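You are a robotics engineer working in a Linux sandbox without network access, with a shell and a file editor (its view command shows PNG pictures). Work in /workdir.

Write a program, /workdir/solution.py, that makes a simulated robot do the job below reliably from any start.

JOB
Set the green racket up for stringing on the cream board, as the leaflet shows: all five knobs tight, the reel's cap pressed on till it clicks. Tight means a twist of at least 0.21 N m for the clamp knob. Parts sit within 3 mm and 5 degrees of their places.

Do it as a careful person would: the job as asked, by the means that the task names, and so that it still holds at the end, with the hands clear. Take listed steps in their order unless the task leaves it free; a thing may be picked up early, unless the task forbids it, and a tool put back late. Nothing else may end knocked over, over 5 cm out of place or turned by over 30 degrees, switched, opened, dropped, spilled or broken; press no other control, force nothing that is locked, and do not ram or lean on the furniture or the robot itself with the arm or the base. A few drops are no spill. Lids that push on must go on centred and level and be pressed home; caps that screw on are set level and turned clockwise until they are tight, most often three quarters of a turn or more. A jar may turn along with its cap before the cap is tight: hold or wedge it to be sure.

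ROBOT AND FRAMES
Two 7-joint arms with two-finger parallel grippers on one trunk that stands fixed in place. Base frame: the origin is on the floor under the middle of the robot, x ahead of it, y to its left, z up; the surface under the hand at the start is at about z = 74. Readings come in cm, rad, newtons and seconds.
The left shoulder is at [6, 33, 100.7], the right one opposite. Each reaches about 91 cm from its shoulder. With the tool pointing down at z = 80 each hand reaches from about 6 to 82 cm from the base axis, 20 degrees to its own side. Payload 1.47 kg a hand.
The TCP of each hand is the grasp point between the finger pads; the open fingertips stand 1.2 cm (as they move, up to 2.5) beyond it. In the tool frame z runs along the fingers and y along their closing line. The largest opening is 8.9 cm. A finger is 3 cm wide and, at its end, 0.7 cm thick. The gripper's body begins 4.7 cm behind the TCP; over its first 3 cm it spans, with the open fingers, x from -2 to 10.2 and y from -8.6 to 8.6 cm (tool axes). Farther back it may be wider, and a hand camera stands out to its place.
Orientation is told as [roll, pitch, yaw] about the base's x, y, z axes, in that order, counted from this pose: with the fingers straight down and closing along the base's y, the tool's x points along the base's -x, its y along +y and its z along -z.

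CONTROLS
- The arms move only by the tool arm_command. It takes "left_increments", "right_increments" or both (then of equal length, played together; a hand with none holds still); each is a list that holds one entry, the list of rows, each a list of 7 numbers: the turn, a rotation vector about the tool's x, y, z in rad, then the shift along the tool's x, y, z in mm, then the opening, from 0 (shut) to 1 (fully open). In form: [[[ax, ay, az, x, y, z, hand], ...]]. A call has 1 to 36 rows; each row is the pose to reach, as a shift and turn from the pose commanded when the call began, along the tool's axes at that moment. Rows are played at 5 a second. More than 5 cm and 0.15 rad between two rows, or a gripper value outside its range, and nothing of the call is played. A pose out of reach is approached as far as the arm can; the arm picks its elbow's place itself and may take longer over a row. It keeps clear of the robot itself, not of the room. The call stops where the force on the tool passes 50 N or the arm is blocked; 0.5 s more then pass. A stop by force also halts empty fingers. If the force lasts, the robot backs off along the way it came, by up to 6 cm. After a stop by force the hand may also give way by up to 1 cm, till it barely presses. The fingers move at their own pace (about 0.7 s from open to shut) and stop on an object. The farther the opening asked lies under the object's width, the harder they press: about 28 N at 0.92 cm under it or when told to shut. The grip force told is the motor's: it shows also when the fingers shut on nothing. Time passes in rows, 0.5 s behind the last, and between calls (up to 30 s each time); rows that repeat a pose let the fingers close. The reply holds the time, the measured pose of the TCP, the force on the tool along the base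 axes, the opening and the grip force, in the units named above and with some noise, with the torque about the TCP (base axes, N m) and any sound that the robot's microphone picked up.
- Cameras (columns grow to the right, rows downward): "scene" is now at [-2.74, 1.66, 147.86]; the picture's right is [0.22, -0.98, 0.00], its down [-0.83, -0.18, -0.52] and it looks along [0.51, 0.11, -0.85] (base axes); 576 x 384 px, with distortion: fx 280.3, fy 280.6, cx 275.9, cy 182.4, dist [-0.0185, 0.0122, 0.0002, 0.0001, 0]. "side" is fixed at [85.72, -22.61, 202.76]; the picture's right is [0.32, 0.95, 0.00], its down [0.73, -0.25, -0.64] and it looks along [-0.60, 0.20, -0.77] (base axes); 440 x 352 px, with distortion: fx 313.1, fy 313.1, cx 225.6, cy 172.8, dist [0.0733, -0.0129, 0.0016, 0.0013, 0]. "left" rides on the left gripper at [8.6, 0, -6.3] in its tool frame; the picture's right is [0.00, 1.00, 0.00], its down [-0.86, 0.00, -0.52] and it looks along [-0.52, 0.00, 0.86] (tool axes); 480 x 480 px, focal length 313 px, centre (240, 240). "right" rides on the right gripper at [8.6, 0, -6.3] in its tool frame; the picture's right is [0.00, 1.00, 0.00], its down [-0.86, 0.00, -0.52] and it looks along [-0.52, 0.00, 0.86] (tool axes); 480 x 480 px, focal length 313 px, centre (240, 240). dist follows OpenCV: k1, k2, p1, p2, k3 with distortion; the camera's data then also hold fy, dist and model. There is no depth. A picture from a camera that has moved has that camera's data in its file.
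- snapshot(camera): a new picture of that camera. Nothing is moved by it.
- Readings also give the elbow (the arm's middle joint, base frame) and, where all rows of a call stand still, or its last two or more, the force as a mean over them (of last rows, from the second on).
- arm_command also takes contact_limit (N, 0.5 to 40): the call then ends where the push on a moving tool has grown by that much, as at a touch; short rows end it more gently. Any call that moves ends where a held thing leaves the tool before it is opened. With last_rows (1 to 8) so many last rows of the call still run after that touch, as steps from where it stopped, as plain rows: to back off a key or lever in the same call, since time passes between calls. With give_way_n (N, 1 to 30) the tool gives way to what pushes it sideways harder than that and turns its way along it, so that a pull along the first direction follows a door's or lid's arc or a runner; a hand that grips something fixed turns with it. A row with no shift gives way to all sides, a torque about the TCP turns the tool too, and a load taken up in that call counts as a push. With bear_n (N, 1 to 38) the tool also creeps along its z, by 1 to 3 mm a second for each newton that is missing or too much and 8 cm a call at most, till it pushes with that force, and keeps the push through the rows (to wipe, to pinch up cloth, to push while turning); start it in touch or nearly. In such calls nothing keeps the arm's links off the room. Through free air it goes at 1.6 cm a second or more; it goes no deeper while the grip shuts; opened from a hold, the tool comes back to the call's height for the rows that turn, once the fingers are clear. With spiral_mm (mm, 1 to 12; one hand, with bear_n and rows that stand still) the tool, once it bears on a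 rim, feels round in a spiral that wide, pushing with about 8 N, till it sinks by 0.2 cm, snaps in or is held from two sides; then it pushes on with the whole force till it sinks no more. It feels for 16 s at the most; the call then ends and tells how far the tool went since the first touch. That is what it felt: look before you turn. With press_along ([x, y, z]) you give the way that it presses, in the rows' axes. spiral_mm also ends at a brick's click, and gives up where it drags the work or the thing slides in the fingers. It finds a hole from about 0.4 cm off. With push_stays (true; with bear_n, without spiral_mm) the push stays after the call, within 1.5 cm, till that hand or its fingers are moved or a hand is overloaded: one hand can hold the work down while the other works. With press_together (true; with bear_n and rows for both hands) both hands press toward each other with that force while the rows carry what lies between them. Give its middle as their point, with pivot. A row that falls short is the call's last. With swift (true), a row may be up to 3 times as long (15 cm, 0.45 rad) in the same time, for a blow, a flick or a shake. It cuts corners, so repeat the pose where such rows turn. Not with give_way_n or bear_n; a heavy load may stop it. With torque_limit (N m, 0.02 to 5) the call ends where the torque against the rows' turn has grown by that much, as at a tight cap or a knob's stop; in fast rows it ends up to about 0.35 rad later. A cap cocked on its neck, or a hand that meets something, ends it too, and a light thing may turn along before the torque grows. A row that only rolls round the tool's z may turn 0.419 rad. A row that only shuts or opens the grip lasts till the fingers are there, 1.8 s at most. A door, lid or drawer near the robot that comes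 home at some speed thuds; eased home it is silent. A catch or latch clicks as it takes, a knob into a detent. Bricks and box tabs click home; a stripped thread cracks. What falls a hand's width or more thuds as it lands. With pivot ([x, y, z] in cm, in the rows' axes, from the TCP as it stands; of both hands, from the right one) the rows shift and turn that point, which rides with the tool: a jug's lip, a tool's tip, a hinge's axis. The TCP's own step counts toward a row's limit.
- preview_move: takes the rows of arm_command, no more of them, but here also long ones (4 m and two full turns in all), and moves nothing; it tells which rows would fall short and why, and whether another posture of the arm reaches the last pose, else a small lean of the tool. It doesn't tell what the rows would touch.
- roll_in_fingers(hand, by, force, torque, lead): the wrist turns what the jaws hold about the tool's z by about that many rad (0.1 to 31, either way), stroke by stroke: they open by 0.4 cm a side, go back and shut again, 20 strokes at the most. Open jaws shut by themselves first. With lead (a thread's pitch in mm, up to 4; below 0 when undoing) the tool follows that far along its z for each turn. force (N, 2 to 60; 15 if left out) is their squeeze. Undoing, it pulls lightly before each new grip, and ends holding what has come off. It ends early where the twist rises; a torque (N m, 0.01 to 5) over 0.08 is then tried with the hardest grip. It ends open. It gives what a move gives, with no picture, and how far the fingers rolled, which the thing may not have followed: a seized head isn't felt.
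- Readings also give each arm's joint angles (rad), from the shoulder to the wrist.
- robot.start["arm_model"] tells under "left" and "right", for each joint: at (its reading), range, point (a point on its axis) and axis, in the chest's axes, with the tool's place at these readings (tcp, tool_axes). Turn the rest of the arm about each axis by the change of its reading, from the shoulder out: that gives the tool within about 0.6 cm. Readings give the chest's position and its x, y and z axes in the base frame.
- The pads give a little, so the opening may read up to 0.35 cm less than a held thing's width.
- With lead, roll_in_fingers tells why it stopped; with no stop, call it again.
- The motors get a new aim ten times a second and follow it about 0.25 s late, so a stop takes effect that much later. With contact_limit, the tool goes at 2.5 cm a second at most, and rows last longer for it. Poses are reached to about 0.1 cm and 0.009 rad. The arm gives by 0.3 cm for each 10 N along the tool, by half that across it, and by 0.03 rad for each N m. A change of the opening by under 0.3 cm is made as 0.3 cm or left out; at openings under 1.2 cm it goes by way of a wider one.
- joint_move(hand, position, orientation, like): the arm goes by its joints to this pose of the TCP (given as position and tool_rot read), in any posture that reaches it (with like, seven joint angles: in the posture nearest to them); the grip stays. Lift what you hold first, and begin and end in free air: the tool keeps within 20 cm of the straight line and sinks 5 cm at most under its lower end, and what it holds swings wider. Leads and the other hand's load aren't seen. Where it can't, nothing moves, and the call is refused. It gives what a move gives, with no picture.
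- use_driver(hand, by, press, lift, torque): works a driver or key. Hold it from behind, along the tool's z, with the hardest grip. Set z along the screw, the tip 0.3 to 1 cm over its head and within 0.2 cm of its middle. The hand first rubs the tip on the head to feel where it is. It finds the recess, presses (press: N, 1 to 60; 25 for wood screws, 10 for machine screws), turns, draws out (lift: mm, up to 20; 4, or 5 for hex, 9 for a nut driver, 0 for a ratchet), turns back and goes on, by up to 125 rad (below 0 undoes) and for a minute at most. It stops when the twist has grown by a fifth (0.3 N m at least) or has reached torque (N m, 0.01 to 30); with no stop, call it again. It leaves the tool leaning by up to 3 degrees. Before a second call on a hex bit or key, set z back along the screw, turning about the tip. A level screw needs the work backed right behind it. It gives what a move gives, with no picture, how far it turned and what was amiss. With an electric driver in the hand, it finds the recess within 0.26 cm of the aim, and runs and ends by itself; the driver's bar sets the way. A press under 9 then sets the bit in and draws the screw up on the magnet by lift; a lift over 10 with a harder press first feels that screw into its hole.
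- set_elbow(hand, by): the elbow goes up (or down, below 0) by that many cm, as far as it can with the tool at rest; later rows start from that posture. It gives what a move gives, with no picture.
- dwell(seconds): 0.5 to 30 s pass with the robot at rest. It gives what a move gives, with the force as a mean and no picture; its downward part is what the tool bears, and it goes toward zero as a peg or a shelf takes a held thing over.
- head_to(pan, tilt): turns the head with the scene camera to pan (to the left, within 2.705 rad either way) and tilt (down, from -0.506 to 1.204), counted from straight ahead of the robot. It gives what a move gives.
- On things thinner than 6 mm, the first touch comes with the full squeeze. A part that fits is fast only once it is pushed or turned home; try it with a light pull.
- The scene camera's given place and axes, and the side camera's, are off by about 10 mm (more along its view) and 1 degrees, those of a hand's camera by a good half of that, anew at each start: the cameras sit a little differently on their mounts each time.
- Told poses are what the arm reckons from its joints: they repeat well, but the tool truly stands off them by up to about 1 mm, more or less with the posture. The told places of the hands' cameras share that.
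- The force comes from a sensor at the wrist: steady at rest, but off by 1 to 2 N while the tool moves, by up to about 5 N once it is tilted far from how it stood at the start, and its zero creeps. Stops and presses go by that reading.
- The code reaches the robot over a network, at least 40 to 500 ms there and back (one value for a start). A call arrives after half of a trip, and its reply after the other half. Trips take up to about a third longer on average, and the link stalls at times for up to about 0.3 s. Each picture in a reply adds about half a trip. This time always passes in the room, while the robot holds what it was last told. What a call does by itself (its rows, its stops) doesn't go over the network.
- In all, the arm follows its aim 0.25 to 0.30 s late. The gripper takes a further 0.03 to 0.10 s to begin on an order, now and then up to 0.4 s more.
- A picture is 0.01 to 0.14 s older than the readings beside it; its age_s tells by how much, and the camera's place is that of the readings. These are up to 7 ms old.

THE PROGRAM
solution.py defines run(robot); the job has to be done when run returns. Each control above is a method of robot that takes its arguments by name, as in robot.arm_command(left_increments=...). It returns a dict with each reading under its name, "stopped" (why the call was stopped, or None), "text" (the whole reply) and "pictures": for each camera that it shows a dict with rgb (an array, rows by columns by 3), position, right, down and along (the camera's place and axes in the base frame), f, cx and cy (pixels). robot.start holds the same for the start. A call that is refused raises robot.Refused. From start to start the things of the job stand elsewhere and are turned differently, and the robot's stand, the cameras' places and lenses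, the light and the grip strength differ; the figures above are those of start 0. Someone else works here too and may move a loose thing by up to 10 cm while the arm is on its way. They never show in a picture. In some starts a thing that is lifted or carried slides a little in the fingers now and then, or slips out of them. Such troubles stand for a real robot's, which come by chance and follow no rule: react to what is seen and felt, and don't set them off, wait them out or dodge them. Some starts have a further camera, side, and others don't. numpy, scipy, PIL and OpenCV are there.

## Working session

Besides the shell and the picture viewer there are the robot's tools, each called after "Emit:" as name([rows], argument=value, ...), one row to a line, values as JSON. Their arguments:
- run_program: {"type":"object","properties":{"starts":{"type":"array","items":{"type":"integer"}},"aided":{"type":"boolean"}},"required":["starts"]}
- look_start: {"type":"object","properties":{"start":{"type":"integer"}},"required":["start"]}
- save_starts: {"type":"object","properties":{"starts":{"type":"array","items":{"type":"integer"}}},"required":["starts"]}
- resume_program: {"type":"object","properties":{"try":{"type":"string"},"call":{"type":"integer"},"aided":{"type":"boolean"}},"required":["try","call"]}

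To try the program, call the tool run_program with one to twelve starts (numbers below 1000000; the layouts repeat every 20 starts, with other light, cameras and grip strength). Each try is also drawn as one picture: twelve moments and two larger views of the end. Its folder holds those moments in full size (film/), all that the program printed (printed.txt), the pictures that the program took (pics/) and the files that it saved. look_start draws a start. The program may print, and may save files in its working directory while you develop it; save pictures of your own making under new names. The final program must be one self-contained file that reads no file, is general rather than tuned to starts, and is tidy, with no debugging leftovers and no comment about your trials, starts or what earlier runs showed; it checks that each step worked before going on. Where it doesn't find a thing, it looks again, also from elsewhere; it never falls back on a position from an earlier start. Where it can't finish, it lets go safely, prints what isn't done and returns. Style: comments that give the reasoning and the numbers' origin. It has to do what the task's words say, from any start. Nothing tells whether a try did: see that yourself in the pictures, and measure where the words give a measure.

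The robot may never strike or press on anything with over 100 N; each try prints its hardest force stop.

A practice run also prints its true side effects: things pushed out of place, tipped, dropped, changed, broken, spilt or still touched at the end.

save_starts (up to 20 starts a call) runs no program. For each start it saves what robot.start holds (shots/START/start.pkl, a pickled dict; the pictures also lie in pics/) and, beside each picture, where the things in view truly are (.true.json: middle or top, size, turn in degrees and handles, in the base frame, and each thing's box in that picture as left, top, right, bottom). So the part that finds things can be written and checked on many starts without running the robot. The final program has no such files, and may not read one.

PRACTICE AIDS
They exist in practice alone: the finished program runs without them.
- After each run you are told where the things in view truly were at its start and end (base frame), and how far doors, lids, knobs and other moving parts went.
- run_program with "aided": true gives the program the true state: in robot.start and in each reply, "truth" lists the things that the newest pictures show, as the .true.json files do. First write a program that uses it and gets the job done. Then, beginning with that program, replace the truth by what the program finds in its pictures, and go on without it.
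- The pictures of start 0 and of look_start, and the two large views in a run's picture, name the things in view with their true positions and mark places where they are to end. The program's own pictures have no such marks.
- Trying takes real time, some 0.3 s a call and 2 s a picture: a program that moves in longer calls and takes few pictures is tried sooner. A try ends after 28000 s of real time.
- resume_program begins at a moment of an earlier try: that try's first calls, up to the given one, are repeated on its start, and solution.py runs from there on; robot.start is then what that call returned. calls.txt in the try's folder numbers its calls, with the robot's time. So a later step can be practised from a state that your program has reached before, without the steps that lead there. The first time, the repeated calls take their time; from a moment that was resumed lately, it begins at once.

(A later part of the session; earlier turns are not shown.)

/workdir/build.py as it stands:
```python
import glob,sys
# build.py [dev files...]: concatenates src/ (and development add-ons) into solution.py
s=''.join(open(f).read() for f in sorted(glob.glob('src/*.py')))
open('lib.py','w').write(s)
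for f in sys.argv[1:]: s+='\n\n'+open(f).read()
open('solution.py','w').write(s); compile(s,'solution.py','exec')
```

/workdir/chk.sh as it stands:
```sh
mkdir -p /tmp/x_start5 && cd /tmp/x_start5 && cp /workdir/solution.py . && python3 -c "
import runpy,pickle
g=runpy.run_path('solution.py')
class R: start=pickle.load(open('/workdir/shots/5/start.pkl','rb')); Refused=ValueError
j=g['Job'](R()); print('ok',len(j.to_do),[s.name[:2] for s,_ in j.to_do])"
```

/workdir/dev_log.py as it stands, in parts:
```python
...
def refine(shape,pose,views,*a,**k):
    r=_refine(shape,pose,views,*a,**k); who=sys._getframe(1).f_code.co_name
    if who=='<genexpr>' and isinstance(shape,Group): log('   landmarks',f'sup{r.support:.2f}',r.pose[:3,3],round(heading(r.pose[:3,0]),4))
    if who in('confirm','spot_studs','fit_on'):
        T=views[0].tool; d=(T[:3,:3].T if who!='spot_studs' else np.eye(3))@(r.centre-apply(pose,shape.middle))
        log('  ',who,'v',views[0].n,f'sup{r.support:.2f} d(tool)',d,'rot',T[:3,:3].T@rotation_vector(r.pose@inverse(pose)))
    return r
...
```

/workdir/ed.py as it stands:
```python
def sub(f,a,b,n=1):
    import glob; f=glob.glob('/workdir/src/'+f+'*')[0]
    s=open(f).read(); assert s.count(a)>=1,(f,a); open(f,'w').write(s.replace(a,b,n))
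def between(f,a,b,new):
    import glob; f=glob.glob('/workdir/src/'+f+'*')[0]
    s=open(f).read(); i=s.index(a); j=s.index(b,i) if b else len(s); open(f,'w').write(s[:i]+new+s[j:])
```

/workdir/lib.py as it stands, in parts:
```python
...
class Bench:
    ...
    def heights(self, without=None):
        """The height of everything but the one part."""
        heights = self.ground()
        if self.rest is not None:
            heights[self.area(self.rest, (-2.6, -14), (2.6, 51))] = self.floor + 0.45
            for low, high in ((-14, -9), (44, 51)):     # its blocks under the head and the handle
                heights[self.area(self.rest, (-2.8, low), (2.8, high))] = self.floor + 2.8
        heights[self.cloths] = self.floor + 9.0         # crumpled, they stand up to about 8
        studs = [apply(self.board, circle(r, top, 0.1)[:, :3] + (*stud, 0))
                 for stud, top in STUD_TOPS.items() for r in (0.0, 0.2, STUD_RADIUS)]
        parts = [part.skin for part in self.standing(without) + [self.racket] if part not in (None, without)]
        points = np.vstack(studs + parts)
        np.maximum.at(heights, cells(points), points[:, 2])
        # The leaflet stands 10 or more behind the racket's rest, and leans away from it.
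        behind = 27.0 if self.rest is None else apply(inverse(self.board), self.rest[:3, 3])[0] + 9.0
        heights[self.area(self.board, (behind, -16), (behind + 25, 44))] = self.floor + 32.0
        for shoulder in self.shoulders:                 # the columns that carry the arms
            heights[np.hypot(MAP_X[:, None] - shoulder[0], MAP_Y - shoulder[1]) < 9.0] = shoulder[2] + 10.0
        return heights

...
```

```bash
cd /workdir && cat src/60* src/70*
```

```text
# --------------------------------------------------------------------------- choosing a grip

# For each shape: the heights on its axis of the points that may be gripped, the best first; how far
# the fingertips go past such a point at most; and how far the tool may lean against the axis while
# the part is mounted. At the first height the stud misses the palm.
GRIPS = {POST: ((2.6, 1.4), 0.7, 0.8), SADDLE: ((3.0,), 1.0, 0.8), BAR: ((0.9,), 0.7, 0.55),
         PAD: ((0.75,), 0.55, 0.27), KNOB: ((1.4,), 0.9, 0.27), REEL: ((2.85,), 2.0, 0.55),
         RING: ((0.62,), 0.45, 0.4), CAP: ((1.0, 1.3), 0.7, 0.4)}
YAWS = np.arange(24) * -np.pi / 12          # clockwise, as the knobs are turned
SHORTEST_STROKE = 6                         # of these yaws: 1.3 rad
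# From roomy to tight: the margin round the hand, the opening beyond the part's width, the cost.
FITS = (0.8, 1.8, 0.0), (0.4, 1.3, 0.5), (0.2, 0.9, 1.3), (0.0, 0.7, 3.0)
TRAVEL_HEIGHT = 11.5    # of the hand and its load over the table: a loose knob on its stud reaches 10.3
MOST_TILT = 1.15        # of the tool; beyond that the wrist comes down to the table

# `grip` is the tool's pose in the part's frame; `sweep` is how far the hand can turn at the goal.
Plan = collections.namedtuple("Plan", "cost arm part grip width opening goal sweep")


@functools.lru_cache(maxsize=None)
def grips(shape):
    """The tool's poses in the part's frame, each with the width gripped, its lean and its cost."""
    found = []
    if shape is RACKET:
        # The fingers have to stay between the throat and the saddle. The camera tells best how the
        # racket sits in them from the side of its head, and a hand rolled about the shaft turns
        # any sag of the head into a miss of the posts.
        for y, roll, pitch, yaw, (depth, cost) in itertools.product(
                span(17, 28, 1.4), span(-0.54, 0.54, 0.18), span(-0.5, 0.5, 0.17), (-np.pi / 2, np.pi / 2),
                ((0.78, 0.0), (0.4, 4.0))):     # the shallow grip is for a racket that lies on the table
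            pose = shift(y=y) @ turn(y=roll) @ turn(z=yaw) @ turn(y=pitch) @ POINTING_DOWN
            found.append((pose @ shift(z=depth - tip_reach(shape.width)), shape.width, 0.0,
                          cost + 0.12 * abs(y - shape.balance) + 0.8 * (pose[1, 0] > 0) + abs(roll)))
    else:
        heights, deepest, _ = GRIPS[shape]
        sides = [(yaw, shape.width, 0.0) for yaw in (YAWS[::12] if shape.blocks else YAWS)]
        if shape.blocks:
            sides += [(yaw, 2 * shape.highs[:, 0].max(), 0.8) for yaw in YAWS[6::12]]
        leans = np.r_[0.13, -0.13, 0.39, -0.39, -YAWS - np.pi]
        for height, (yaw, width, cost), lean, offset, share in itertools.product(
                heights, sides, leans, (0, 0.5, -0.5, 0.9, -0.9), span(0, 1, 0.25)):
            # A part that lies across the fingers is safe only once they reach past its axis.
            depth = deepest + share * (0.08 + 0.3 * abs(np.sin(lean)) - deepest)
            pose = turn(z=yaw) @ shift(z=height) @ turn(y=lean) @ POINTING_DOWN
            found.append((pose @ shift(offset, 0, depth - tip_reach(width)), width, abs(lean),
                          cost + 0.9 * share + 0.5 * abs(offset) + 0.5 * abs(height - heights[0])))
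    return tuple(map(np.array, zip(*found)))


class Room:
    """Tells where a hand can go while the bench stands as it does, but for one part."""

    def __init__(self, bench, without=None):
        self.floor, self.heights, self.known = bench.floor, bench.heights(without), {}
        discs = {margin: cv2.getStructuringElement(cv2.MORPH_ELLIPSE, (2 * round(margin / CELL) + 1,) * 2)
                 for margin, _, _ in FITS}
        self.widened = {margin: cv2.dilate(self.heights, disc) for margin, disc in discs.items()}

    def clearance(self, points, margin):
        """How high each point is over all that stands within `margin` of it."""
        return points[..., 2] - self.widened[margin][cells(points)]

    def is_clear(self, pose, opening, margin):
        """The fingertips may come within 0.12 of what is under them, the rest of the hand within 0.6."""
        points = hand_points(round(opening, 1))
        needed = np.clip(0.12 + 0.08 * (tip_reach(opening) - 1 - points[:, 2]), 0.12, 0.6)
        return all((self.clearance(apply(pose, points[::every]), margin) > needed[::every]).all()
                   for every in (13, 1))

    def reaches(self, arm, pose):
        """Whether the arm reaches the pose, and the place above it from which it travels."""
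        key = arm.side, np.round(pose[:3, :3], 2).tobytes(), np.round(2 * pose[:3, 3]).tobytes()
            rise = max(self.floor + TRAVEL_HEIGHT + 4 - pose[2, 3], 0) + 2
            self.known[key] = all(arm.posture(raised(pose, z), 0.9) is not None for z in (rise, 0))

    def fits(self, arm, pose, openings, margin):
        """Whether the arm gets to the pose, and the hand is clear there at each of these openings."""
        key = arm.side, (np.round(pose, 2) + 0.0).tobytes(), openings, margin
            self.known[key] = (arm.wrist_distance(pose) < LONGEST_REACH
                               and all(self.is_clear(pose, opening, margin) for opening in openings)
                               and self.reaches(arm, pose))

    def in_sight(self, point, eye):
        """Whether nothing stands between the point and the eye."""
        return (self.clearance(point + np.outer(span(0.15, 0.6, 0.02), eye - point), 0.2) > 0).all()


def longest_run(flags):
    """The start and the length of the longest stretch of true flags, which are joined in a ring."""
    def length(start):
        return next((k for k in range(len(flags)) if not flags[(start + k) % len(flags)]), len(flags))

    start = max(range(len(flags)), key=length)
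    return start, length(start)


def stroke(length):
    """The angle through so many of the yaws, short of a full turn."""
    return (min(length, 22) - 1) * np.pi / 12


def plan_move(arm, part, room, targets, mounting, luck, leads_on=lambda goal: True):
    """The best grip with which the arm can both take the part and set it down at one of the
    targets, or None. A target is a list of poses that are equally good. `luck` adds to the cost of
    the grips, so that one that has failed is not chosen for ever. `leads_on` may turn down a goal."""
    shape = part.shape
    poses, widths, leans, costs = grips(shape)
    picks, target = part.pose @ poses, targets[0][0]
    tilts = np.arccos(np.clip(-np.maximum(picks[:, 2, 2], (target @ poses)[:, 2, 2]), -1, 1))
    usable = (tilts < MOST_TILT) & (arm.wrist_distance(picks) < LONGEST_REACH)
    if mounting:    # spares the search where the seat is out of reach however the tool is turned
        farthest = LONGEST_REACH + TOOL_LENGTH * np.sin(tilts) + np.hypot(*poses[:, :2, 3].T)
        usable &= np.hypot(*(target[:3, 3] - arm.shoulder)[:2]) < farthest
    if mounting and shape is not RACKET:
        usable &= leans < GRIPS[shape][2]
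    costs = costs + 2 * tilts + 2 * leans * mounting + luck(len(costs))
    screwing = mounting and shape is KNOB
    for cost, i, margin, play in sorted((costs[i] + extra, i, margin, play)
                                        for i in np.flatnonzero(usable) for margin, play, extra in FITS):
        openings = min(widths[i] + play, FULL_OPENING), widths[i]
        if not room.fits(arm, picks[i], openings, margin):
            continue
        # Only a grip from which the camera sees the part counts as roomy.
        if margin == FITS[0][0] and shape is not RACKET and not room.in_sight(
                part.centre, apply(raised(picks[i], 3), arm.mount[:3, 3])):
            continue
        for goals in targets:
            start, length = longest_run([room.fits(arm, goal @ poses[i], openings, margin) for goal in goals])
            # A knob is turned as it is put on: it begins at the start of a stroke.
            if length < (SHORTEST_STROKE if screwing else 1):
                continue
            for k in [0] if screwing else sorted(range(length), key=lambda k: abs(k - length // 2)):
                goal = goals[(start + k) % len(goals)]
                if leads_on(goal):
                    return Plan(cost, arm, part, poses[i], widths[i], openings[0], goal, stroke(length))
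    return None


def plan_strokes(arm, knob, room, luck):
    """The best grip for turning a knob that is on its stud, at the start of the longest stroke."""
    poses, widths, leans, costs = grips(KNOB)
    # The knob is round: one yaw of each grip will do, and the poses it is turned through give the others.
    usable = np.flatnonzero((leans < GRIPS[KNOB][2]) & (poses[:, 1, 1] > 0.999))
    costs, goals, plans = costs + 4 * leans + luck(len(costs)), turned_about(knob.pose, KNOB), []
    for i, (margin, play, extra) in itertools.product(usable[np.argsort(costs[usable])], FITS):
        if plans and costs[i] > plans[0].cost + 1.0:
            break
        openings = widths[i] + play, widths[i]
        start, length = longest_run([room.fits(arm, goal @ poses[i], openings, margin) for goal in goals])
        if length >= SHORTEST_STROKE:
            plans.append(Plan(costs[i] + extra, arm, Part(KNOB, goals[start]), poses[i], widths[i],
                              openings[0], goals[start], stroke(length)))
    return min(plans, key=lambda plan: plan.cost - 0.5 * plan.sweep, default=None)


def turned_about(pose, shape):
    """The poses that look the same as this one: any yaw of a round part, both ways round of a block."""
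    return [pose @ turn(z=yaw) for yaw in (YAWS[::12] if shape.blocks else YAWS)]


def at_rest(pose, shape):
    """The pose that a part takes when it is let go on level ground. All rock back from a lean of 0.6."""
    if tilt(pose) > 0.5:
        return pose
    return levelled(pose, (*pose[:2, 3], apply(pose, shape.skin)[:, 2].min()))


def grounded(shape, attitude):
    """The pose in this attitude at which the shape has its middle over the origin and touches z = 0."""
    body = attitude @ shift(*-shape.middle)
    return raised(body, -apply(body, shape.skin)[:, 2].min())


def plan_relay(arms, part, room, bench, seat, luck):
    """A move to a free spot, for a part that cannot go straight to its seat because it lies
    askew, is hemmed in, or is in reach of the wrong arm only. The move is made in `room`, and is
    one after which the part can go on, with things standing as on `bench`: to its seat if it then
    stands upright, else to a spot where it does."""
    shape, spots, later, known = part.shape, bench.free_spots(part), Room(bench, part), {}
    taker = min(arms, key=lambda arm: np.linalg.norm(seat[:3, 3] - arm.shoulder))

    def targets(arm, attitude):
        """The five handiest spots that lie well apart, each with all yaws of the attitude."""
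        def awkwardness(spot):
            """Both arms work best 35 to 58 from their shoulders."""
            point, free = spot
            reaches = [np.hypot(*(point - each.shoulder)[:2]) for each in (arm, taker)]
            return sum(max(abs(reach - 46.5) - 11.5, 0) for reach in reaches) - 2 * min(free, 7)

        body, chosen = grounded(shape, attitude), []
        for point, _ in sorted(spots, key=awkwardness):
            if len(chosen) < 5 and all(np.linalg.norm(point - other) > 7 for other in chosen):
                chosen.append(point)
        return [[shift(*point) @ turn(z=yaw) @ body for yaw in YAWS] for point in chosen]

    def leads_on(goal):
        there = Part(shape, at_rest(goal, shape))
        key = np.round(there.pose[:3, 2:] if shape.drums else there.pose, 2).tobytes()
        if key not in known:
            if tilt(there.pose) < 0.01:
                seats = [turned_about(seat, shape)]
                known[key] = any(plan_move(arm, there, later, seats, True, luck) for arm in arms)
            else:
                known[key] = any(plan_move(arm, there, later, targets(arm, attitude), False, luck)
                                 for attitude, _ in standing[::-1] for arm in arms)
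        return known[key]

    # Attitudes, each with its cost. The fingers are too wide to turn a small part through a right angle
    # between two touches of the table: it is let go while it still leans, and rocks upright.
    leans = (0, 0.26, 0.45) if shape.drums and tilt(part.pose) > 0.3 else (0,)
    standing = [(turn(y=-lean), 4 * lean) for lean in leans]
    # What cannot be stood up at once, such as a part that lies upside down, is first laid on its side.
    sides = [turn(y=-np.pi / 2)]
    if shape.blocks:
        sides += [turn(y=np.pi / 2), turn(x=np.pi / 2), turn(x=-np.pi / 2)]
    best = None
    for (attitude, extra), arm in itertools.product(
            standing + [(side, 4.0) for side in sides],
            sorted(arms, key=lambda arm: np.linalg.norm(part.centre - arm.shoulder))):
        if spots and (best is None or best.cost > extra + 2.5):
            plan = plan_move(arm, part, room, targets(arm, attitude), False, luck, leads_on)
            if plan and (best is None or plan.cost + extra < best.cost - 0.5):
                best = plan._replace(cost=plan.cost + extra)
    return best


# ---------------------------------------------------------------------- moving and looking

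def viewpoint(target, distance, azimuth, slant):
    """The tool's pose from which its camera looks at the target, `slant` off the vertical. The
    target then lies 0.14 under the picture's middle, clear of the fingers."""
    tool = turn(z=azimuth + np.pi) @ turn(y=0.40 - slant) @ POINTING_DOWN
    eye = target + distance * apply(turn(z=azimuth) @ turn(y=slant), UP)
    return placed(tool, eye - tool[:3, :3] @ CAMERA_MOUNT[:3, 3])


# Sets of views, each as (azimuth from the line shoulder to target, slant).
CALIBRATION_VIEWS = (-2.6, 0.65), (-1.6, 0.0), (-0.5, 0.6), (0.5, 0.0), (1.6, 0.65), (2.6, 0.1)
SURVEY_VIEWS = (-2.4, 0.5), (-0.9, 0.5), (0.0, 0.05), (0.9, 0.5), (2.4, 0.5)
CLOSE_VIEWS = (-2.1, 0.5), (0.0, 0.4), (2.1, 0.5)


class Crew:
    """Both arms, of which one works while the other waits out of the way."""

    def __init__(self, robot):
        self.link = Link(robot)
        self.arms = [Arm(self.link, "left"), Arm(self.link, "right")]
        self.parked = set()
        self.load = None        # the part in the working hand, with its pose in the tool's frame
        # Until the board is seen, only its height is of use: it is put in the middle of the reach.
        self.bench = Bench(shift(50, 0, TABLE_ABOUT + BOARD_THICKNESS), [arm.shoulder for arm in self.arms])

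    def nearest_first(self, point):
        return sorted(self.arms, key=lambda arm: np.linalg.norm(point - arm.shoulder))

    def outline(self, arm):
        """Points of the hand and its load, in the tool's frame."""
        opening = round(arm.opening, 1)
        load = [self.load.skin[::9]] if self.load and arm not in self.parked else []
        return np.vstack([hand_corners(opening), hand_points(opening)[::7]] + load)

    def aloft(self, arm, pose, extra=0.0):
        """The pose, raised as far as is needed to pass over everything on the table."""
        lowest = apply(pose, self.outline(arm))[:, 2].min()
        return raised(pose, max(self.bench.floor + TRAVEL_HEIGHT + extra - lowest, 0))

    def call_up(self, arm):
        """Makes this the working arm."""
        for other in self.arms:
            if other is not arm:
                self.park(other)
        self.parked.discard(arm)

    def park(self, arm):
        """Takes the hand out to the side of its shoulder, 30 over the table."""
        if arm not in self.parked:
            self.cross(arm, shift(28, np.sign(arm.shoulder[1]) * 58, 105) @ turn(z=np.pi) @ POINTING_DOWN)
            self.parked.add(arm)

    def travel(self, arm, goal):
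        self.call_up(arm)
        self.cross(arm, goal)

    def cross(self, arm, goal):
        """Rises, swings across by the joints, and comes straight down to the goal."""
        arm.glide(self.aloft(arm, arm.pose))
        above = self.aloft(arm, goal)
        end = arm.posture(above)
        if end is None:
            raise Trouble(f"a place is out of the {arm.side} arm's reach")
        for joints in self.detour(arm, arm.joints, end):
            arm.swing(arm.forward(joints)[0], joints)
        arm.swing(above, end)
        arm.glide(goal)

    def detour(self, arm, start, end):
        """The postures by way of which a swing neither dips nor passes too near the leaflet: none
        if that can be, else ones with the arm lifted and drawn in."""
        room, points = Room(self.bench), self.outline(arm)

        def is_clear(first, second):
            passed = np.array([apply(arm.forward(first + share * (second - first))[0], points)
                               for share in span(0.05, 1, 0.05)])
            sag = room.floor + TRAVEL_HEIGHT - passed[..., 2].min()
            return sag < 2.5 and room.clearance(passed, 0.2).min() > 0.5

        if is_clear(start, end):
            return []
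        low, high = (arm.limits + (0.1, -0.1)).T
        for bend, shares, lift in itertools.product((0, 0.3, 0.6, 1.0), ([0.5], [0.2, 0.8], [0, 1]),
                                                    (0.08, 0.2, 0.4)):
            # Shoulder, elbow and wrist together leave the tool's tilt as it is.
            aside = np.array([0, -lift - bend / 2, 0, bend, 0, lift - bend / 2, 0])
            stops = [np.clip(start + share * (end - start) + aside, low, high) for share in shares]
            if all(is_clear(*leg) for leg in itertools.pairwise([start, *stops, end])):
                return stops
        raise Trouble(f"no clear way was found for the {arm.side} arm")

    def picture(self, arm):
        """A picture of the table, without what the racket's handle and the load hide of it."""
        view = arm.picture()
        if self.bench.racket:
            view.hide(apply(self.bench.racket.pose, RACKET.handle))
        if self.load and self.load.shape is not RACKET:
            view.hide(apply(view.tool, self.load.skin))
        return view

    def look_around(self, arm, target, distance, angles):
        """Takes pictures of the target from those of these sides that the arm can get to."""
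        room, outward, poses = Room(self.bench), heading(target - arm.shoulder), []
        for azimuth, slant in angles:
            options = (viewpoint(target, distance, outward + azimuth + aside, slant * share)
                       for aside in (0, 0.3, -0.3, 0.7, -0.7) for share in (1, 0.6, 0.3))
            pose = next((pose for pose in options if room.fits(arm, pose, (FULL_OPENING,), 0.8)), None)
            if pose is not None:
                poses.append(pose)
        # In this order the wrist winds through its range once.
        poses.sort(key=lambda pose: arm.posture(pose)[6], reverse=bool(arm.joints[6] > 0))
        views = []
        for pose in poses:
            try:
                self.call_up(arm)
                if arm.opening < FULL_OPENING and not self.load:
                    arm.glide(self.aloft(arm, arm.pose))
                    arm.set_fingers(FULL_OPENING)
                self.cross(arm, pose)
                views.append(self.picture(arm))
            except Trouble as trouble:
                print("A view was left out:", trouble)
        return views

    def find_board(self):
        """Looks for the board from high up, first straight ahead and then to the sides."""
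        arm, height = self.arms[0], self.bench.board[2, 3]
        for x, y in (52, 8), (40, 22), (60, -6), (38, -8), (64, 24):
            for view in self.look_around(arm, np.array([x, y, height]), 46, [(0.0, -0.1)]):
                board, _, share = fit_board([view], spot_board(view, height), arm.mount, False)
                if share > 0.6:         # stray lines match less than half of the print
                    self.bench.board = board
                    return
        raise Trouble("the board was not found")

    def calibrate(self, arm):
        """Finds the board in this arm's own reckoning, and with it the seat of the arm's camera."""
        views = self.look_around(arm, self.bench.board[:3, 3], 29, CALIBRATION_VIEWS)
        if len(views) < 4:
            raise Trouble(f"the {arm.side} arm has too few views of the board")
        board, mount, share = fit_board(views, self.bench.board, arm.mount, True)
        if share < 0.6:
            raise Trouble("the board is not where it was first seen")
        self.bench.board = arm.board = board
        arm.mount = mount
        return views

    def move_board(self, change):
        """Moves the board alike in everyone's reckoning."""
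        for holder in self.arms + [self.bench]:
            holder.board = change @ holder.board

    def follow_board(self, arm):
        """Looks for the board anew. The racket's shaft is easily mistaken for the printed one under
        it, so the print only gives first guesses, and what stands on the studs decides."""
        views = self.look_around(arm, apply(arm.board, (0, 11, 0)), 36, SURVEY_VIEWS)
        if len(views) > 1:
            guesses = [arm.board] + [fit_board(views, spot_board(view, arm.board[2, 3]), arm.mount, False)[0]
                                     for view in views[::2]]
            fit = best_fit(self.bench.landmarks(STUD_TOPS), guesses, views, SLIDING)
            if fit.support > 0.35:
                self.move_board(levelled(fit.pose, (*fit.pose[:2, 3], arm.board[2, 3])) @ inverse(arm.board))

    def survey(self, middle, radius, aside=0.0):
        """Looks over a part of the table, and notes what lies there. `aside` turns the set of views."""
        middle = np.r_[middle[:2], self.bench.floor + 1.0]
        for arm in self.nearest_first(middle):
            views = self.look_around(arm, middle, 12 + radius, np.add(SURVEY_VIEWS, (aside, 0)))
            if len(views) > 1:
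                self.bench.map_ground(views)
                self.bench.take_stock(views, middle, radius)
                return views
        return []
```

```bash
cd /workdir && cat src/80*
```

```text
# ------------------------------------------------------------------------- handling the parts

KNOB_FREE_TURN = 28.0   # 0.7 of M8 thread (pitch 0.125) is 35 rad: so much of that is sure to be free
KNOB_TWIST = 0.31       # N m: half as much again as is asked, and less than the weakest grip passes on


class Hands(Crew):
    """Takes parts up, puts them down, and works on them."""

    def __init__(self, robot):
        super().__init__(robot)
        self.held_width = 0.0   # the opening that the load left when it was gripped
        self.doubted = None     # the place at which the last look from close by did not show a part

    def load_pose(self, arm):
        return arm.pose @ self.load.pose

    def is_holding(self, arm):
        """The pads give up to 0.35, and the thinnest load, the racket's shaft, is 0.72 wide."""
        return self.load is not None and arm.width > self.held_width - 0.45

    def check_grip(self, arm):
        if not self.is_holding(arm):
            raise Trouble(f"a {self.load.shape.name} slipped out of the fingers")

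    def approach(self, plan):
        """Brings the open fingers to just above the part."""
        arm, part = plan.arm, plan.part
        self.call_up(arm)
        arm.glide(self.aloft(arm, arm.pose))
        arm.set_fingers(plan.opening)
        pick = part.pose @ plan.grip
        tips = apply(pick, hand_corners(round(plan.opening, 1)))[:, 2].min()
        top = part.pose[2, 3] + 0.4 if part.shape is RACKET else part.skin[:, 2].max()
        # A loose part that has been moved under the hand reaches up to 5.4: below that, go by feel.
        self.travel(arm, raised(pick, max(top + 1.5, self.bench.floor + 6.2) - tips))
        if top + 1.8 < self.bench.floor + 6.2 and arm.feel(raised(pick, top + 1.5 - tips), 0.5):
            raise Trouble(f"something was in the way above a {part.shape.name}")

    @staticmethod
    def reach_round(plan):
        """Lowers the open fingers on both sides of the part."""
        arm, pick = plan.arm, plan.part.pose @ plan.grip
        if arm.feel(pick) and arm.pose[2, 3] > pick[2, 3] + 0.15:
            raise Trouble(f"something was in the way beside a {plan.part.shape.name}")
        if not arm.is_at(pick, 0.06, 0.03):
            arm.line(pick)

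    def take(self, plan):
        """Grips the part and lifts it. Tells whether it came: a knob on its thread does not."""
        arm, part = plan.arm, plan.part
        self.approach(plan)
        self.confirm(arm, part)
        self.reach_round(plan)
        arm.set_fingers(0.0)
        if not -0.65 < arm.width - plan.width < 0.35:   # the fingers' pads give, most at their very tips
            raise Trouble(f"the grip on a {part.shape.name} was {arm.width:.1f} wide")
        # The fingers centre the part and square it to themselves; across them it stays as it lay.
        off = inverse(arm.pose) @ part.pose @ plan.grip
        kept = shift(off[0, 3], 0, off[2, 3]) @ turn(y=rotation_vector(off)[1])
        self.load, self.held_width = Part(part.shape, kept @ inverse(plan.grip)), arm.width
        way_out = self.bench.way_out(part)
        self.bench.forget(part)
        if way_out.any():
            arm.feel(shift(*way_out) @ raised(arm.pose, 0.4))
        if not self.lift(arm, 1.5):
            self.let_go(arm, plan.opening, 4.0)
            return False
        arm.glide(self.aloft(arm, arm.pose), 1.5, contact_limit=8.0)    # strings can catch on a stud
        return True

    def lift(self, arm, height):
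        """Raises the load slowly, and tells whether it came: 11 N on a stud would lift the board."""
        start = arm.pose
        if arm.feel(raised(start, height), 0.12, 5.0):
            self.check_grip(arm)
        return arm.pose[2, 3] > start[2, 3] + height - 0.3

    def confirm(self, arm, part):
        """A last look from close by, since anything loose may have been moved in the meantime. A part
        that was missed so, and has then been found in the same place, is hidden from here: it is felt for."""
        views = [self.picture(arm)]
        if part.shape is RACKET:    # mainly the shaft is in sight, which tells little along its length
            fit = refine(RACKET, part.pose, views, firmness=(0.3, 20, 1e3, 1e4, 1e4, 300),
                         frame=part.pose @ shift(y=RACKET.balance))
        else:
            fit = refine(part.shape, part.pose, views, firmness=SLIDING)
        doubted, self.doubted = self.doubted, None
        if fit.support > 0.45 and gap(fit.pose, part.pose)[0] < 0.6:
            part.pose = fit.pose
        elif doubted is None or np.linalg.norm(part.centre - doubted) > 0.5:
            self.doubted = part.centre
            raise Trouble(f"a {part.shape.name} was not where it had been seen")

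    def check_load(self, arm):
        """Looks whether the part is still in the fingers, and how far it has slid in them.
        Gives the picture."""
        view, shape = arm.picture(), self.load.shape
        self.check_grip(arm)
        expected, pads = view.tool @ self.load.pose, view.tool @ shift(z=tip_reach(arm.width) - 0.7)
        # Between the fingers a part can slide and pitch; the racket's round shaft can also roll.
        firmness = 15, 1e3, 15, 60 if shape is RACKET else 1e4, 40, 1e4
        guesses = [pads @ turn(y=pitch) @ inverse(pads) @ expected for pitch in (0, 0.1, -0.1, 0.2, -0.2)]
        fit = best_fit(shape, guesses, [view], firmness, pads)
        # One picture tells depth to about 0.1 only, so a smaller change is not believed.
        moved = np.linalg.norm(fit.skin[::20] - apply(expected, shape.skin[::20]), axis=1).max()
        if moved > 0.15 and fit.support > support_at(shape, expected, [view]) + 0.08:
            self.load.pose = inverse(view.tool) @ fit.pose
        return view

    def bring(self, arm, goal, height):
        """Carries the load to a place `height` above its goal, and checks it there. Gives the picture."""
        before = self.load.pose
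        self.travel(arm, raised(goal, height) @ inverse(before))
        view = self.check_load(arm)
        distance, angle = gap(before, self.load.pose)
        if angle > 0.3 or (distance + angle > 0 and not self.has_room(arm, goal)):
            raise Trouble(f"a {self.load.shape.name} has shifted too far in the fingers")
        return view

    def has_room(self, arm, goal):
        """Whether the hand can put the load there as it now holds it."""
        tool = raised(goal, 0.25) @ inverse(self.load.pose)
        return Room(self.bench).fits(arm, tool, (arm.width + 0.5,), 0.0)

    def let_go(self, arm, opening, rise):
        arm.set_fingers(opening)
        self.load = None
        arm.glide(raised(arm.pose, rise), 1.5)

    def set_down(self, arm, goal, opening):
        """Puts the load down on level ground."""
        shape = self.load.shape
        self.bring(arm, goal, 3.0)
        if not arm.feel(raised(goal, -0.6) @ inverse(self.load.pose), 0.3, 4.0):
            raise Trouble(f"a {shape.name} met no ground where it was to be put down")
        self.check_grip(arm)
        left = placed(goal, (*self.load_pose(arm)[:2, 3], goal[2, 3]))
        self.bench.loose.append(Part(shape, at_rest(left, shape)))
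        self.let_go(arm, opening, 4.0)

    def spot_studs(self, arm, view, studs):
        """Corrects the board's place by these studs or, if they are hidden, makes sure of it by the
        others. Tells whether the board is about where it was."""
        view.hide(apply(view.tool, self.load.skin))
        for chosen in studs, STUD_TOPS:
            fit = refine(self.bench.landmarks(chosen), arm.board, [view], firmness=(2, 2, 1e3, 1e4, 1e4, 1e4))
            off = (fit.pose - arm.board)[:2, 3]
            if fit.support > 0.33 and np.hypot(*off) < 0.35:    # a bare stud shows only faintly
                self.move_board(shift(*off * (chosen is studs)))
                return True
        return False

    def line_up(self, arm, seat, tip):
        """Brings the load to just above the stud of this seat, whose tip is `tip` above it.
        The seat is a pose in the board's frame. Gives the tool's pose."""
        studs = [stud for stud in STUD_TOPS if np.hypot(*(seat[:2, 3] - stud)) < 3]
        # From 4 above it the camera mostly sees past the load to the stud.
        if not self.spot_studs(arm, self.bring(arm, arm.board @ seat, tip + 4.0), studs):
            self.follow_board(arm)
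            self.spot_studs(arm, self.bring(arm, arm.board @ seat, tip + 4.0), studs)
        above = arm.board @ raised(seat, tip + 0.5) @ inverse(self.load.pose)
        arm.glide(raised(above, 3.0))
        if arm.feel(above, 0.5):
            raise Trouble(f"something was in the way above the stud for a {self.load.shape.name}")
        arm.settle(above)
        return above

    def slide_on(self, arm, seat, tip):
        """Lowers the load over its stud, down to its seat."""
        def height():
            return (self.load_pose(arm) - arm.board @ seat)[2, 3]

        arm.feel(raised(self.line_up(arm, seat, tip), -tip - 1.1), 0.25)
        # The bores are only 0.3 to 0.6 mm wider than the studs, and often catch on the tip or on
        # the way down. A wide search with the part already on its stud would drag the board along.
        wide_searches = [3.0, 6.0, 8.0]
        for _ in range(9):
            self.check_grip(arm)
            if height() < 0.3:          # less, if the push has slid it up the fingers
                return
            is_on_tip = height() > tip - 0.6
            if is_on_tip and not wide_searches:
                break
            arm.bear(8.0, 3, spiral_mm=wide_searches.pop(0) if is_on_tip else 1.5)
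            if 0.3 <= height() < tip - 0.6:
                arm.feel(raised(arm.pose, -height() - 0.6), 0.25)
        raise Trouble(f"a {self.load.shape.name} did not go over its stud")

    def start_thread(self, arm, seat, tip, sweep):
        """Sets the knob on its stud, and turns it till a light pull no longer lifts it."""
        def offset():
            return (self.load_pose(arm) - arm.board @ seat)[:3, 3]

        for is_retry in False, True, True:
            arm.feel(raised(self.line_up(arm, seat, tip), -1.4), 0.25)
            if is_retry and offset()[2] > tip - 0.17:       # the threads meet 0.25 under the tip
                arm.bear(8.0, 3, spiral_mm=3.0)
            if np.hypot(*offset()[:2]) < 0.45:
                arm.spin(-min(sweep, 2.6), 0.13, self.load_pose(arm)[:3, 3], bear_n=4.0)
            self.check_grip(arm)
            if not self.lift(arm, 1.0):
                return
        raise Trouble("a knob did not catch its thread")

    def screw_down(self, plan, free_turn):
        """Screws the knob down in strokes; `free_turn` is how far it is sure to turn freely.
        The thread takes it down by 0.7 in all, so the fingers can take it at one height throughout."""
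        arm, start, axis = plan.arm, plan.part.pose @ plan.grip, plan.part.pose[:3, 3]
        upright = tilt(start @ POINTING_DOWN) < 0.04 and np.hypot(*(start[:3, 3] - axis)[:2]) < 0.15
        self.approach(plan)
        self.reach_round(plan)

        def way_back():
            return (heading(start[:3, 1]) - heading(arm.pose[:3, 1]) + 0.3) % (2 * np.pi) - 0.3

        def turn_back():
            arm.set_fingers(plan.opening)
            if abs(way_back()) > 0.05:
                arm.spin(way_back(), 0.4 if upright else 0.13, axis)
            arm.settle(start, 0.05)

        turned, enough = 0.0, 0.26      # N m: the 0.21 asked for, and more than the readings' error
        for _ in range(60):
            arm.set_fingers(0.0)
            if abs(arm.width - KNOB.width) > 0.5:
                raise Trouble("a knob was not felt on its stud")
            # A fast stroke stops too late to be trusted near the end of the thread.
            free = free_turn - turned
            fast = upright and free > 1.5
            angle = min(plan.sweep, free if fast else 3.4)      # 3.4 is what one call of slow rows holds
            step = 0.4 if fast else 0.13 if free > 1.5 else 0.1
            met = arm.spin(-angle, step, axis, torque_limit=0.15)
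            turned += way_back()
            turn_back()
            if met:
                if self.nip_up(arm, axis, enough):
                    return self.let_go(arm, plan.opening, 4.0)
                enough = max(enough - 0.01, 0.225)      # a weak grip rides over the lobes at less
                turn_back()
            if turned > 50:
                break
        raise Trouble("a knob did not get tight")

    @staticmethod
    def twist(arm, axis, readings):
        """The torque on the hand about the vertical through `axis`, at rest. A reading is good to 0.02."""
        total = 0.0
        for _ in range(readings):
            arm.rest()
            lever = (arm.pose[:3, 3] - axis) / 100      # in m
            total += (arm.reading("torque") + np.cross(lever, arm.reading("ft_force")))[2]
        return total / readings

    def nip_up(self, arm, axis, enough):
        """Grips the knob and turns it on in small steps, weighing the twist after each, till that is
        full or the fingers ride over the lobes. Tells whether the knob has borne `enough` for some
        seconds. A stop by torque cannot do this: the hand backs off after it, and takes the knob along."""
        idle, most = self.twist(arm, axis, 4), 0.0
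        arm.set_fingers(0.0)
        for step in range(24):          # a little more than from one lobe to the next
            arm.spin(-0.035, 0.1, axis)
            twist = self.twist(arm, axis, 1) - idle
            if twist > 0.22:
                twist = self.twist(arm, axis, 3) - idle
            most = max(most, twist)
            if twist > KNOB_TWIST or (most > enough and twist < most - 0.06) or (step > 10 and most < 0.08):
                break
        return most > enough

    def press_home(self, arm, touch):
        """Presses on the cap's dome with the shut fingertips till it clicks; `touch` is the tool's
        pose on it. Held by its sides, the cap would slide in the fingers first."""
        self.call_up(arm)
        arm.glide(self.aloft(arm, arm.pose))
        arm.set_fingers(0.0)
        self.travel(arm, raised(touch, 2.0))
        arm.settle(raised(touch, 1.5))
        if not arm.feel(raised(touch, -0.6), 0.2, 5.0):
            raise Trouble("the cap was not felt under the fingertips")
        for force in 10, 16, 22, 30, 38:
            if not self.link.has_clicked:
                arm.bear(force, 8)
        for _ in range(4):      # 38 N is the most that can be asked for; the arm gives 0.03 for each N
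            if not self.link.has_clicked:
                arm.play([raised(arm.pose, -0.08)] * 3)
        arm.line(raised(arm.pose, 3.0), 1.0)
        if not self.link.has_clicked:
            raise Trouble("the cap did not click")
```

```bash
cd /workdir && cat src/90*
```

```text
# --------------------------------------------------------------------------------- the job

CLAMP = (0.0, CLAMP_STUD[1])    # the middle between the two studs of the saddle and the bar
# The leaflet's steps: each part with its studs, and the height of its underside over the board.
STEPS = [(POST, HEAD_STUDS, 0.0), (SADDLE, [CLAMP], 0.0), (RACKET, [(0.0, 0.0)], 4.0), (BAR, [CLAMP], 4.4),
         (PAD, HEAD_STUDS, 4.6), (KNOB, HEAD_STUDS + [CLAMP_STUD], 5.6),
         (REEL, [SPINDLE], 0.0), (RING, [SPINDLE], 3.0), (CAP, [SPINDLE], 4.05)]
# Where to look, in the board's frame: past both its ends first, where the parts are laid out.
LOOKOUTS = (6, 50), (-1, -34), (16, 30), (0, 10), (14, -20), (2, 68), (0, -52)
RACKET_LOOKOUTS = (20, -28, 1), (0, 0, 4), (20, -10, 1), (10, -15, 2), (32, -20, 0)


class Job(Hands):
    """Works through the leaflet, and gets over mishaps."""

    def __init__(self, robot):
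        super().__init__(robot)
        self.random = np.random.default_rng(0)
        self.to_do = [(shape, shift(*stud, height)) for shape, studs, height in STEPS for stud in studs]
        self.plan = None        # of the move that is being made
        self.setbacks = collections.Counter()       # of each arm, in the present step

    def persist(self, step, tries, recover):
        """Repeats a step till it works. The step is told how often it has failed."""
        self.setbacks.clear()
        for failures in range(tries):
            self.plan = None
            try:
                return step(failures)
            except Trouble as trouble:
                if failures == tries - 1:
                    raise
                print(f"Trying again, since {trouble}.")
            self.setbacks[self.plan and self.plan.arm] += 1
            with contextlib.suppress(Trouble):      # whatever is amiss then comes up in the next try
                recover()
        return None

    def luck(self, failures):
        """Random costs that grow with the failures, so that a step is not repeated in the same way."""
        return lambda count: np.clip(failures, 0, 3) * 0.5 * self.random.random(count)

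    def cheapest(self, plans):
        """A change of arms takes time, and so do short strokes on a knob; but what one arm has
        failed at, the other may do."""
        return min(filter(None, plans), default=None, key=lambda plan: (
            plan.cost + 0.7 * (plan.arm in self.parked) + 0.8 * self.setbacks[plan.arm]
            - 0.25 * plan.sweep * (plan.part.shape is KNOB)))

    def get_bearings(self):
        """Finds the board, calibrates each camera on it, and looks at that arm's end of the table."""
        self.find_board()
        for arm, lookout in zip(self.arms, LOOKOUTS):
            views = self.persist(lambda _, arm=arm: self.calibrate(arm), 3, self.find_board)
            views += self.survey(apply(self.bench.board, (*lookout, 0)), 24)
        self.bench.racket = find_racket(views, apply(self.bench.board, RACKET_LOOKOUTS[0]), self.bench.floor)
        if self.bench.racket is None:
            self.seek_racket()
        self.bench.rest = self.bench.racket.pose

    def seek_racket(self, head=None):
        """Looks at the racket's head where it should be, then behind the board and on it."""
        self.bench.racket = None
        for place in ([] if head is None else [head]) + list(apply(self.bench.board, RACKET_LOOKOUTS)):
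            for arm in self.nearest_first(place):
                views = self.look_around(arm, place, 33, SURVEY_VIEWS)
                self.bench.racket = find_racket(views, place, self.bench.floor) if len(views) > 1 else None
                if self.bench.racket:
                    return
        raise Trouble("the racket was not found")

    def seek(self, shape, count):
        """Looks over one stretch of the table after the other till so many parts of a shape are known."""
        for lookout in LOOKOUTS:
            if len(self.bench.lying(shape)) < count:
                self.survey(apply(self.bench.board, (*lookout, 0)), 22, self.random.uniform(-0.6, 0.6))
        if len(self.bench.lying(shape)) < count:
            self.bench.missed[shape] += 1
            raise Trouble(f"a {shape.name} was not found")

    def inspect(self, part):
        """Closer pictures of a part that lies askew tell its lean more exactly."""
        if tilt(part.pose) < 0.01 or part.is_inspected:
            return
        part.is_inspected = True
        views = self.look_around(self.nearest_first(part.centre)[0], part.centre, 21, CLOSE_VIEWS)
        if len(views) > 1:
            fit = polish(refine(part.shape, part.pose, views), views)
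            if is_believable(fit, views):
                part.pose = fit.pose
                self.bench.lay_flat(part, views)

    def next_seat(self, shape):
        return next(seat for wanted, seat in self.to_do if wanted is shape)

    def direct_plan(self, part, bench, seat, luck):
        """The best move that takes the part straight to the seat, or None."""
        # A knob has to meet its thread squarely, and only the table sets it quite level.
        if part.shape is KNOB and tilt(part.pose) > 0.01:
            return None
        room, targets = Room(bench, part), [turned_about(bench.board @ seat, part.shape)]
        return self.cheapest(plan_move(arm, part, room, targets, True, luck) for arm in self.arms)

    def relay_plan(self, part, bench, luck):
        seat = bench.board @ self.next_seat(part.shape)
        return plan_relay(self.arms, part, Room(self.bench, part), bench, seat, luck)

    def choose(self, shape, seat, luck, by_relay):
        """The plan that takes a part to the seat or, failing that or if so asked, one that brings a
        part nearer to it or a neighbour out of its way. Tells whether it is the first kind."""
        place = apply(self.bench.board, seat[:3, 3])
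        shoulder = self.nearest_first(place)[0].shoulder
        parts = sorted(self.bench.lying(shape), key=lambda part: (
            round(tilt(part.pose), 1), np.linalg.norm(part.centre - shoulder) + 20 * luck(1)[0]))
        # One that has been dropped at the stud is in the way of all the others.
        parts = [part for part in parts if np.hypot(*(part.centre - place)[:2]) < 2.5] or parts
        self.inspect(parts[0])
        neighbours = [other for other in self.bench.loose
                      if other.shape is not shape and np.linalg.norm(other.centre - parts[0].centre) < 7]
        direct = ((self.direct_plan(part, self.bench, seat, luck), True) for part in parts)
        relays = ((self.relay_plan(part, self.bench, luck), False) for part in parts + neighbours)
        for plan, is_direct in itertools.chain(*((relays, direct) if by_relay else (direct, relays))):
            if plan:
                return plan, is_direct
        self.survey(parts[0].centre, 14, self.random.uniform(-0.6, 0.6))
        raise Trouble(f"no way was found to take a {shape.name}")

    def is_shut_in(self, part, bench):
        """Whether the racket on this bench covers the part, or its handle leaves little room to take it."""
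        if bench.way_out(part).any():
            return True
        x, y, _ = apply(inverse(bench.racket.pose), part.centre)
        if y < 0 or np.hypot(x, max(y - RACKET.length, 0)) > 9:
            return False
        plan = self.direct_plan(part, bench, self.next_seat(part.shape), self.luck(0))
        return plan is None or plan.opening - plan.width < FITS[1][1] - 0.01

    def make_way(self, racket_seat, failures):
        """Moves aside the parts that would be hard to get at once the racket is on its seat."""
        for shape in SHAPES if not failures else ():    # the racket would also hide them
            with contextlib.suppress(Trouble):
                self.seek(shape, self.bench.spare(shape))
        later = copy.copy(self.bench)
        later.racket = Part(RACKET, self.bench.board @ racket_seat)
        for part in list(self.bench.loose):
            later.loose = self.bench.loose
            if self.is_shut_in(part, later):
                self.inspect(part)
                self.plan = self.relay_plan(part, later, self.luck(failures))
                if self.plan and self.take(self.plan):
                    self.set_down(self.plan.arm, self.plan.goal, self.plan.opening)

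    def is_on_stud(self, part, seat, slack):
        """Whether the part stands on the seat's stud, within `slack` of the seat's height."""
        off = (inverse(self.bench.board) @ part.pose - seat)[:3, 3]
        return np.hypot(*off[:2]) < 0.4 and abs(off[2]) < slack and tilt(part.pose) < 0.15

    def install(self, shape, seat, failures):
        """One of the leaflet's steps: mounts a part, and tightens it or presses it home."""
        midway = raised(seat, 0.3 * (shape is KNOB))    # a knob's thread takes it down by 0.7
        self.bench.due = [Part(shape, self.bench.board @ midway)]
        is_fresh = self.mount(shape, seat, failures)
        if shape is KNOB:
            self.tighten(seat, KNOB_FREE_TURN if is_fresh else 0.0, failures)
        if shape is CAP:
            self.press_cap(seat)
        self.bench.due = []
        self.bench.mounted.append(Part(shape, seat))

    def mount(self, shape, seat, failures):
        """Puts a part on its stud, by way of a free spot if need be. Tells whether it had to: after a
        mishap one may be found there already. Whether a knob is on its thread, only a pull can tell."""
        for moves in range(4):
            self.seek(shape, 1)
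            for part in self.bench.lying(shape):
                if shape is not KNOB and self.is_on_stud(part, seat, 0.3):
                    self.bench.forget(part)
                    return False
            # A part that keeps failing may do better from another place.
            by_relay = failures in (3, 6) and not moves
            self.plan, is_direct = self.choose(shape, seat, self.luck(failures), by_relay)
            if not self.take(self.plan):
                self.follow_board(self.plan.arm)
                if shape is KNOB and self.is_on_stud(self.plan.part, seat, 1.3):
                    return False
                raise Trouble(f"a {self.plan.part.shape.name} was stuck")
            if is_direct:
                self.fit_on(self.plan, seat)
                return True
            self.set_down(self.plan.arm, self.plan.goal, self.plan.opening)
        raise Trouble(f"a {shape.name} could not be brought to its stud")

    def fit_on(self, plan, seat):
        """Takes the load from above the table to its seat, and leaves it there."""
        arm, shape = plan.arm, plan.part.shape
        seat = placed(inverse(self.bench.board) @ plan.goal, seat[:3, 3])
        tip = STUD_TOPS.get(tuple(seat[:2, 3]), STUD_TOPS[CLAMP_STUD]) - seat[2, 3]
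        if shape is KNOB:
            self.start_thread(arm, seat, tip, plan.sweep)
            self.let_go(arm, plan.opening, 3.5)
            return
        self.slide_on(arm, seat, tip)
        self.let_go(arm, plan.opening, max(tip, shape.height) + 1.5)
        fit = refine(shape, arm.board @ seat, [arm.picture()], firmness=(30, 30, 0.3, 1e4, 1e4, 1e4))
        if fit.support < 0.35 or gap(fit.pose, arm.board @ seat)[0] > 0.4:
            raise Trouble(f"a {shape.name} was not seen on its seat")

    def tighten(self, seat, free_turn, failures):
        """Screws the knob down, gripping it a little above its seat."""
        room, luck = Room(self.bench), self.luck(failures)
        self.plan = self.cheapest(plan_strokes(arm, Part(KNOB, arm.board @ raised(seat, 0.2)), room, luck)
                                  for arm in self.arms)
        if self.plan is None:
            raise Trouble("there is no room to turn a knob")
        self.screw_down(self.plan, free_turn)

    def press_cap(self, seat):
        """Presses the cap home from the most upright pose that there is room for."""
        room, arms = Room(self.bench), sorted(self.arms, key=lambda arm: arm in self.parked)
        for lean, arm in itertools.product((0, 0.1, -0.1, 0.2, -0.2), arms):
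            top = apply(arm.board @ seat, (0, 0, CAP.height))
            for yaw in heading(top - arm.shoulder) + np.array(sorted(wrap(YAWS), key=abs)) + np.pi:
                touch = shift(*top) @ turn(z=yaw) @ turn(y=lean) @ POINTING_DOWN @ shift(z=-tip_reach(0.0))
                if room.fits(arm, touch, (0.0,), 0.4):
                    return self.press_home(arm, touch)
        raise Trouble("there is no room to press the cap")

    def withdraw(self):
        """Frees the working hand: what it holds is put down, and it rises clear of the table."""
        for arm in set(self.arms) - self.parked:
            if self.is_holding(arm):
                with contextlib.suppress(Trouble):
                    self.put_aside(arm, self.plan)
            if self.is_holding(arm):    # there is no free spot: down it goes where it is
                lowest = apply(arm.pose, self.outline(arm))[:, 2].min()
                arm.feel(raised(arm.pose, self.bench.floor - lowest), 0.4, 4.0)
            self.load = None
            if self.plan and arm is self.plan.arm:
                arm.set_fingers(max(self.plan.opening, min(arm.width + 0.3, FULL_OPENING)))
            arm.line(self.aloft(arm, arm.pose), 1.5)

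    def put_aside(self, arm, plan):
        """Puts the load down on the nearest free spot: upright if the hand can, else as it hangs."""
        if self.load.shape is RACKET or not self.lift(arm, 1.0):
            raise Trouble("the load cannot be put aside")
        arm.glide(self.aloft(arm, arm.pose), 1.5, contact_limit=8.0)
        part, room = Part(self.load.shape, self.load_pose(arm)), Room(self.bench)
        openings = plan.opening, plan.width
        spots = sorted(self.bench.free_spots(part),
                       key=lambda spot: np.linalg.norm(spot[0] - part.centre) - 3 * min(spot[1], 6))
        for attitude in levelled(part.pose, 0), placed(part.pose, 0):
            body = grounded(part.shape, attitude)
            for (point, _), yaw in itertools.product(spots[:30], sorted(wrap(YAWS), key=abs)):
                goal = shift(*point) @ turn(z=yaw) @ body
                tool = goal @ inverse(self.load.pose)
                if tilt(tool @ POINTING_DOWN) < MOST_TILT and room.fits(arm, tool, openings, 0.2):
                    return self.set_down(arm, goal, plan.opening)
        raise Trouble("there is no free spot")

    def recover(self):
        """Frees the hand after a mishap, and looks where the part is now."""
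        part = self.plan.part if self.plan else self.bench.due[0]
        was_taken = part not in self.bench.loose
        where = self.plan.arm.pose[:3, 3] if self.plan and was_taken else part.centre
        known = min(len(self.bench.lying(part.shape)) + was_taken, self.bench.spare(part.shape))
        self.withdraw()
        self.bench.forget(part)
        self.survey(where, 16)
        if self.plan:
            self.seek(part.shape, known)

    def mount_racket(self, seat, failures):
        """Lays the racket between the posts' necks. They leave it 0.12 each way, so it may come to
        lie on one of them; it is then taken up again."""
        if self.bench.racket is None:
            self.seek_racket()
        racket, targets = self.bench.racket, [[self.bench.board @ seat]]
        room, luck = Room(self.bench, racket), self.luck(failures - 1)
        self.plan = self.cheapest(plan_move(arm, racket, room, targets, True, luck) for arm in self.arms)
        if self.plan is None:
            self.bench.racket = None
            raise Trouble("no way was found to take the racket")
        self.follow_board(self.plan.arm)
        if not self.take(self.plan):
            raise Trouble("the racket was stuck")
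        self.lay_racket(self.plan.arm, self.plan.arm.board @ seat, self.plan.opening)
        self.plan = None
        # Once it is down, the posts hold it closely across its length, but leave 0.35 of play along it.
        misfit = self.racket_misfit(seat)
        if np.abs(misfit).max() > 0.4 or abs(misfit[:, 1].mean()) > min(0.22 + 0.02 * failures, 0.3):
            raise Trouble(f"the racket lies {10 * np.abs(misfit).max():.0f} mm off its seat")
        self.bench.racket = Part(RACKET, self.bench.board @ seat)

    def lay_racket(self, arm, seat, opening):
        """Carries the racket over in a straight line, so that it does not swing round."""
        def tool(height):
            return raised(seat, height) @ inverse(self.load.pose)

        arm.glide(self.aloft(arm, tool(0)), 2.5, contact_limit=8.0)
        self.check_load(arm)
        arm.glide(tool(3.6), 1.5)       # the frame is then just above the studs
        self.check_load(arm)
        arm.settle(tool(3.6), 0.06, 0.003)
        if not arm.feel(tool(1.4), 0.3, 4.0):
            arm.settle(tool(1.4), 0.03, 0.0015)
            arm.feel(tool(-0.25), 0.15, 5.0)
        self.bench.racket = Part(RACKET, self.load_pose(arm))
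        self.let_go(arm, opening, 4.0)

    def racket_misfit(self, seat):
        """How far the racket is from its seat at the posts and the saddle, in the board's frame."""
        head = apply(self.bench.board @ seat, (0, 5, 0))
        for arm in self.nearest_first(head):
            views = self.look_around(arm, head, 32, CLOSE_VIEWS)
            if len(views) > 1:
                racket = best_fit(RACKET, (self.bench.racket.pose, arm.board @ seat), views)
                self.bench.racket = racket if racket.support > 0.5 else None
                break
        if self.bench.racket is None:
            self.seek_racket(head)
        marks = np.array([(*stud, 0) for stud in HEAD_STUDS + [CLAMP]])
        return apply(inverse(arm.board @ seat) @ self.bench.racket.pose, marks) - marks

    def recover_racket(self):
        """Lets the racket down where it is, if it is still held, and looks for it anew."""
        if self.plan is None:
            return
        head = (self.load_pose(self.plan.arm) if self.load else self.plan.part.pose)[:3, 3]
        self.withdraw()
        self.seek_racket(np.r_[head[:2], self.bench.floor + 3.5])

    def work(self):
        self.get_bearings()
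        while self.to_do:
            shape, seat = self.to_do[0]
            self.link.has_clicked = False
            if shape is RACKET:
                self.persist(functools.partial(self.make_way, seat), 5, self.recover)
                self.persist(functools.partial(self.mount_racket, seat), 8, self.recover_racket)
            else:
                self.persist(functools.partial(self.install, shape, seat), 8, self.recover)
            del self.to_do[0]

    def clear_hands(self):
        """Leaves both hands empty and well away from the work."""
        for step in [self.withdraw] + [functools.partial(self.park, arm) for arm in self.arms]:
            try:
                step()
            except Trouble as trouble:
                print(f"While clearing the hands, {trouble}.")


def run(robot):
    job = Job(robot)
    try:
        job.work()
        job.plan = None
        print("The racket is set up for stringing.")
    except Trouble as trouble:
        left = collections.Counter(shape.name for shape, _ in job.to_do)
        listed = ", ".join(f"{count} x {name}" for name, count in left.items())
        print(f"Stopped, since {trouble}. Not done: {listed}.")
    finally:
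        job.clear_hands()
```

```bash
cd /workdir && python3 - <<'E'
from ed import *
sub('50',"heights[self.cloths] = self.floor + 9.0         # crumpled, they stand up to about 8","heights[self.cloths] = self.floor + 9.0         # a crumpled cloth is given a wide berth")
E
sed -i "s/if who=='<genexpr>' and isinstance(shape,Group)/if who in('<genexpr>','best_fit','<listcomp>') and isinstance(shape,Group)/" dev_log.py; python3 build.py dev_log.py && bash chk.sh
```

```text
ok 19 ['po', 'po', 'po', 'po', 'sa', 'ra', 'ba', 'pa', 'pa', 'pa', 'pa', 'kn', 'kn', 'kn', 'kn', 'kn', 're', 'ri', 'ca']
```

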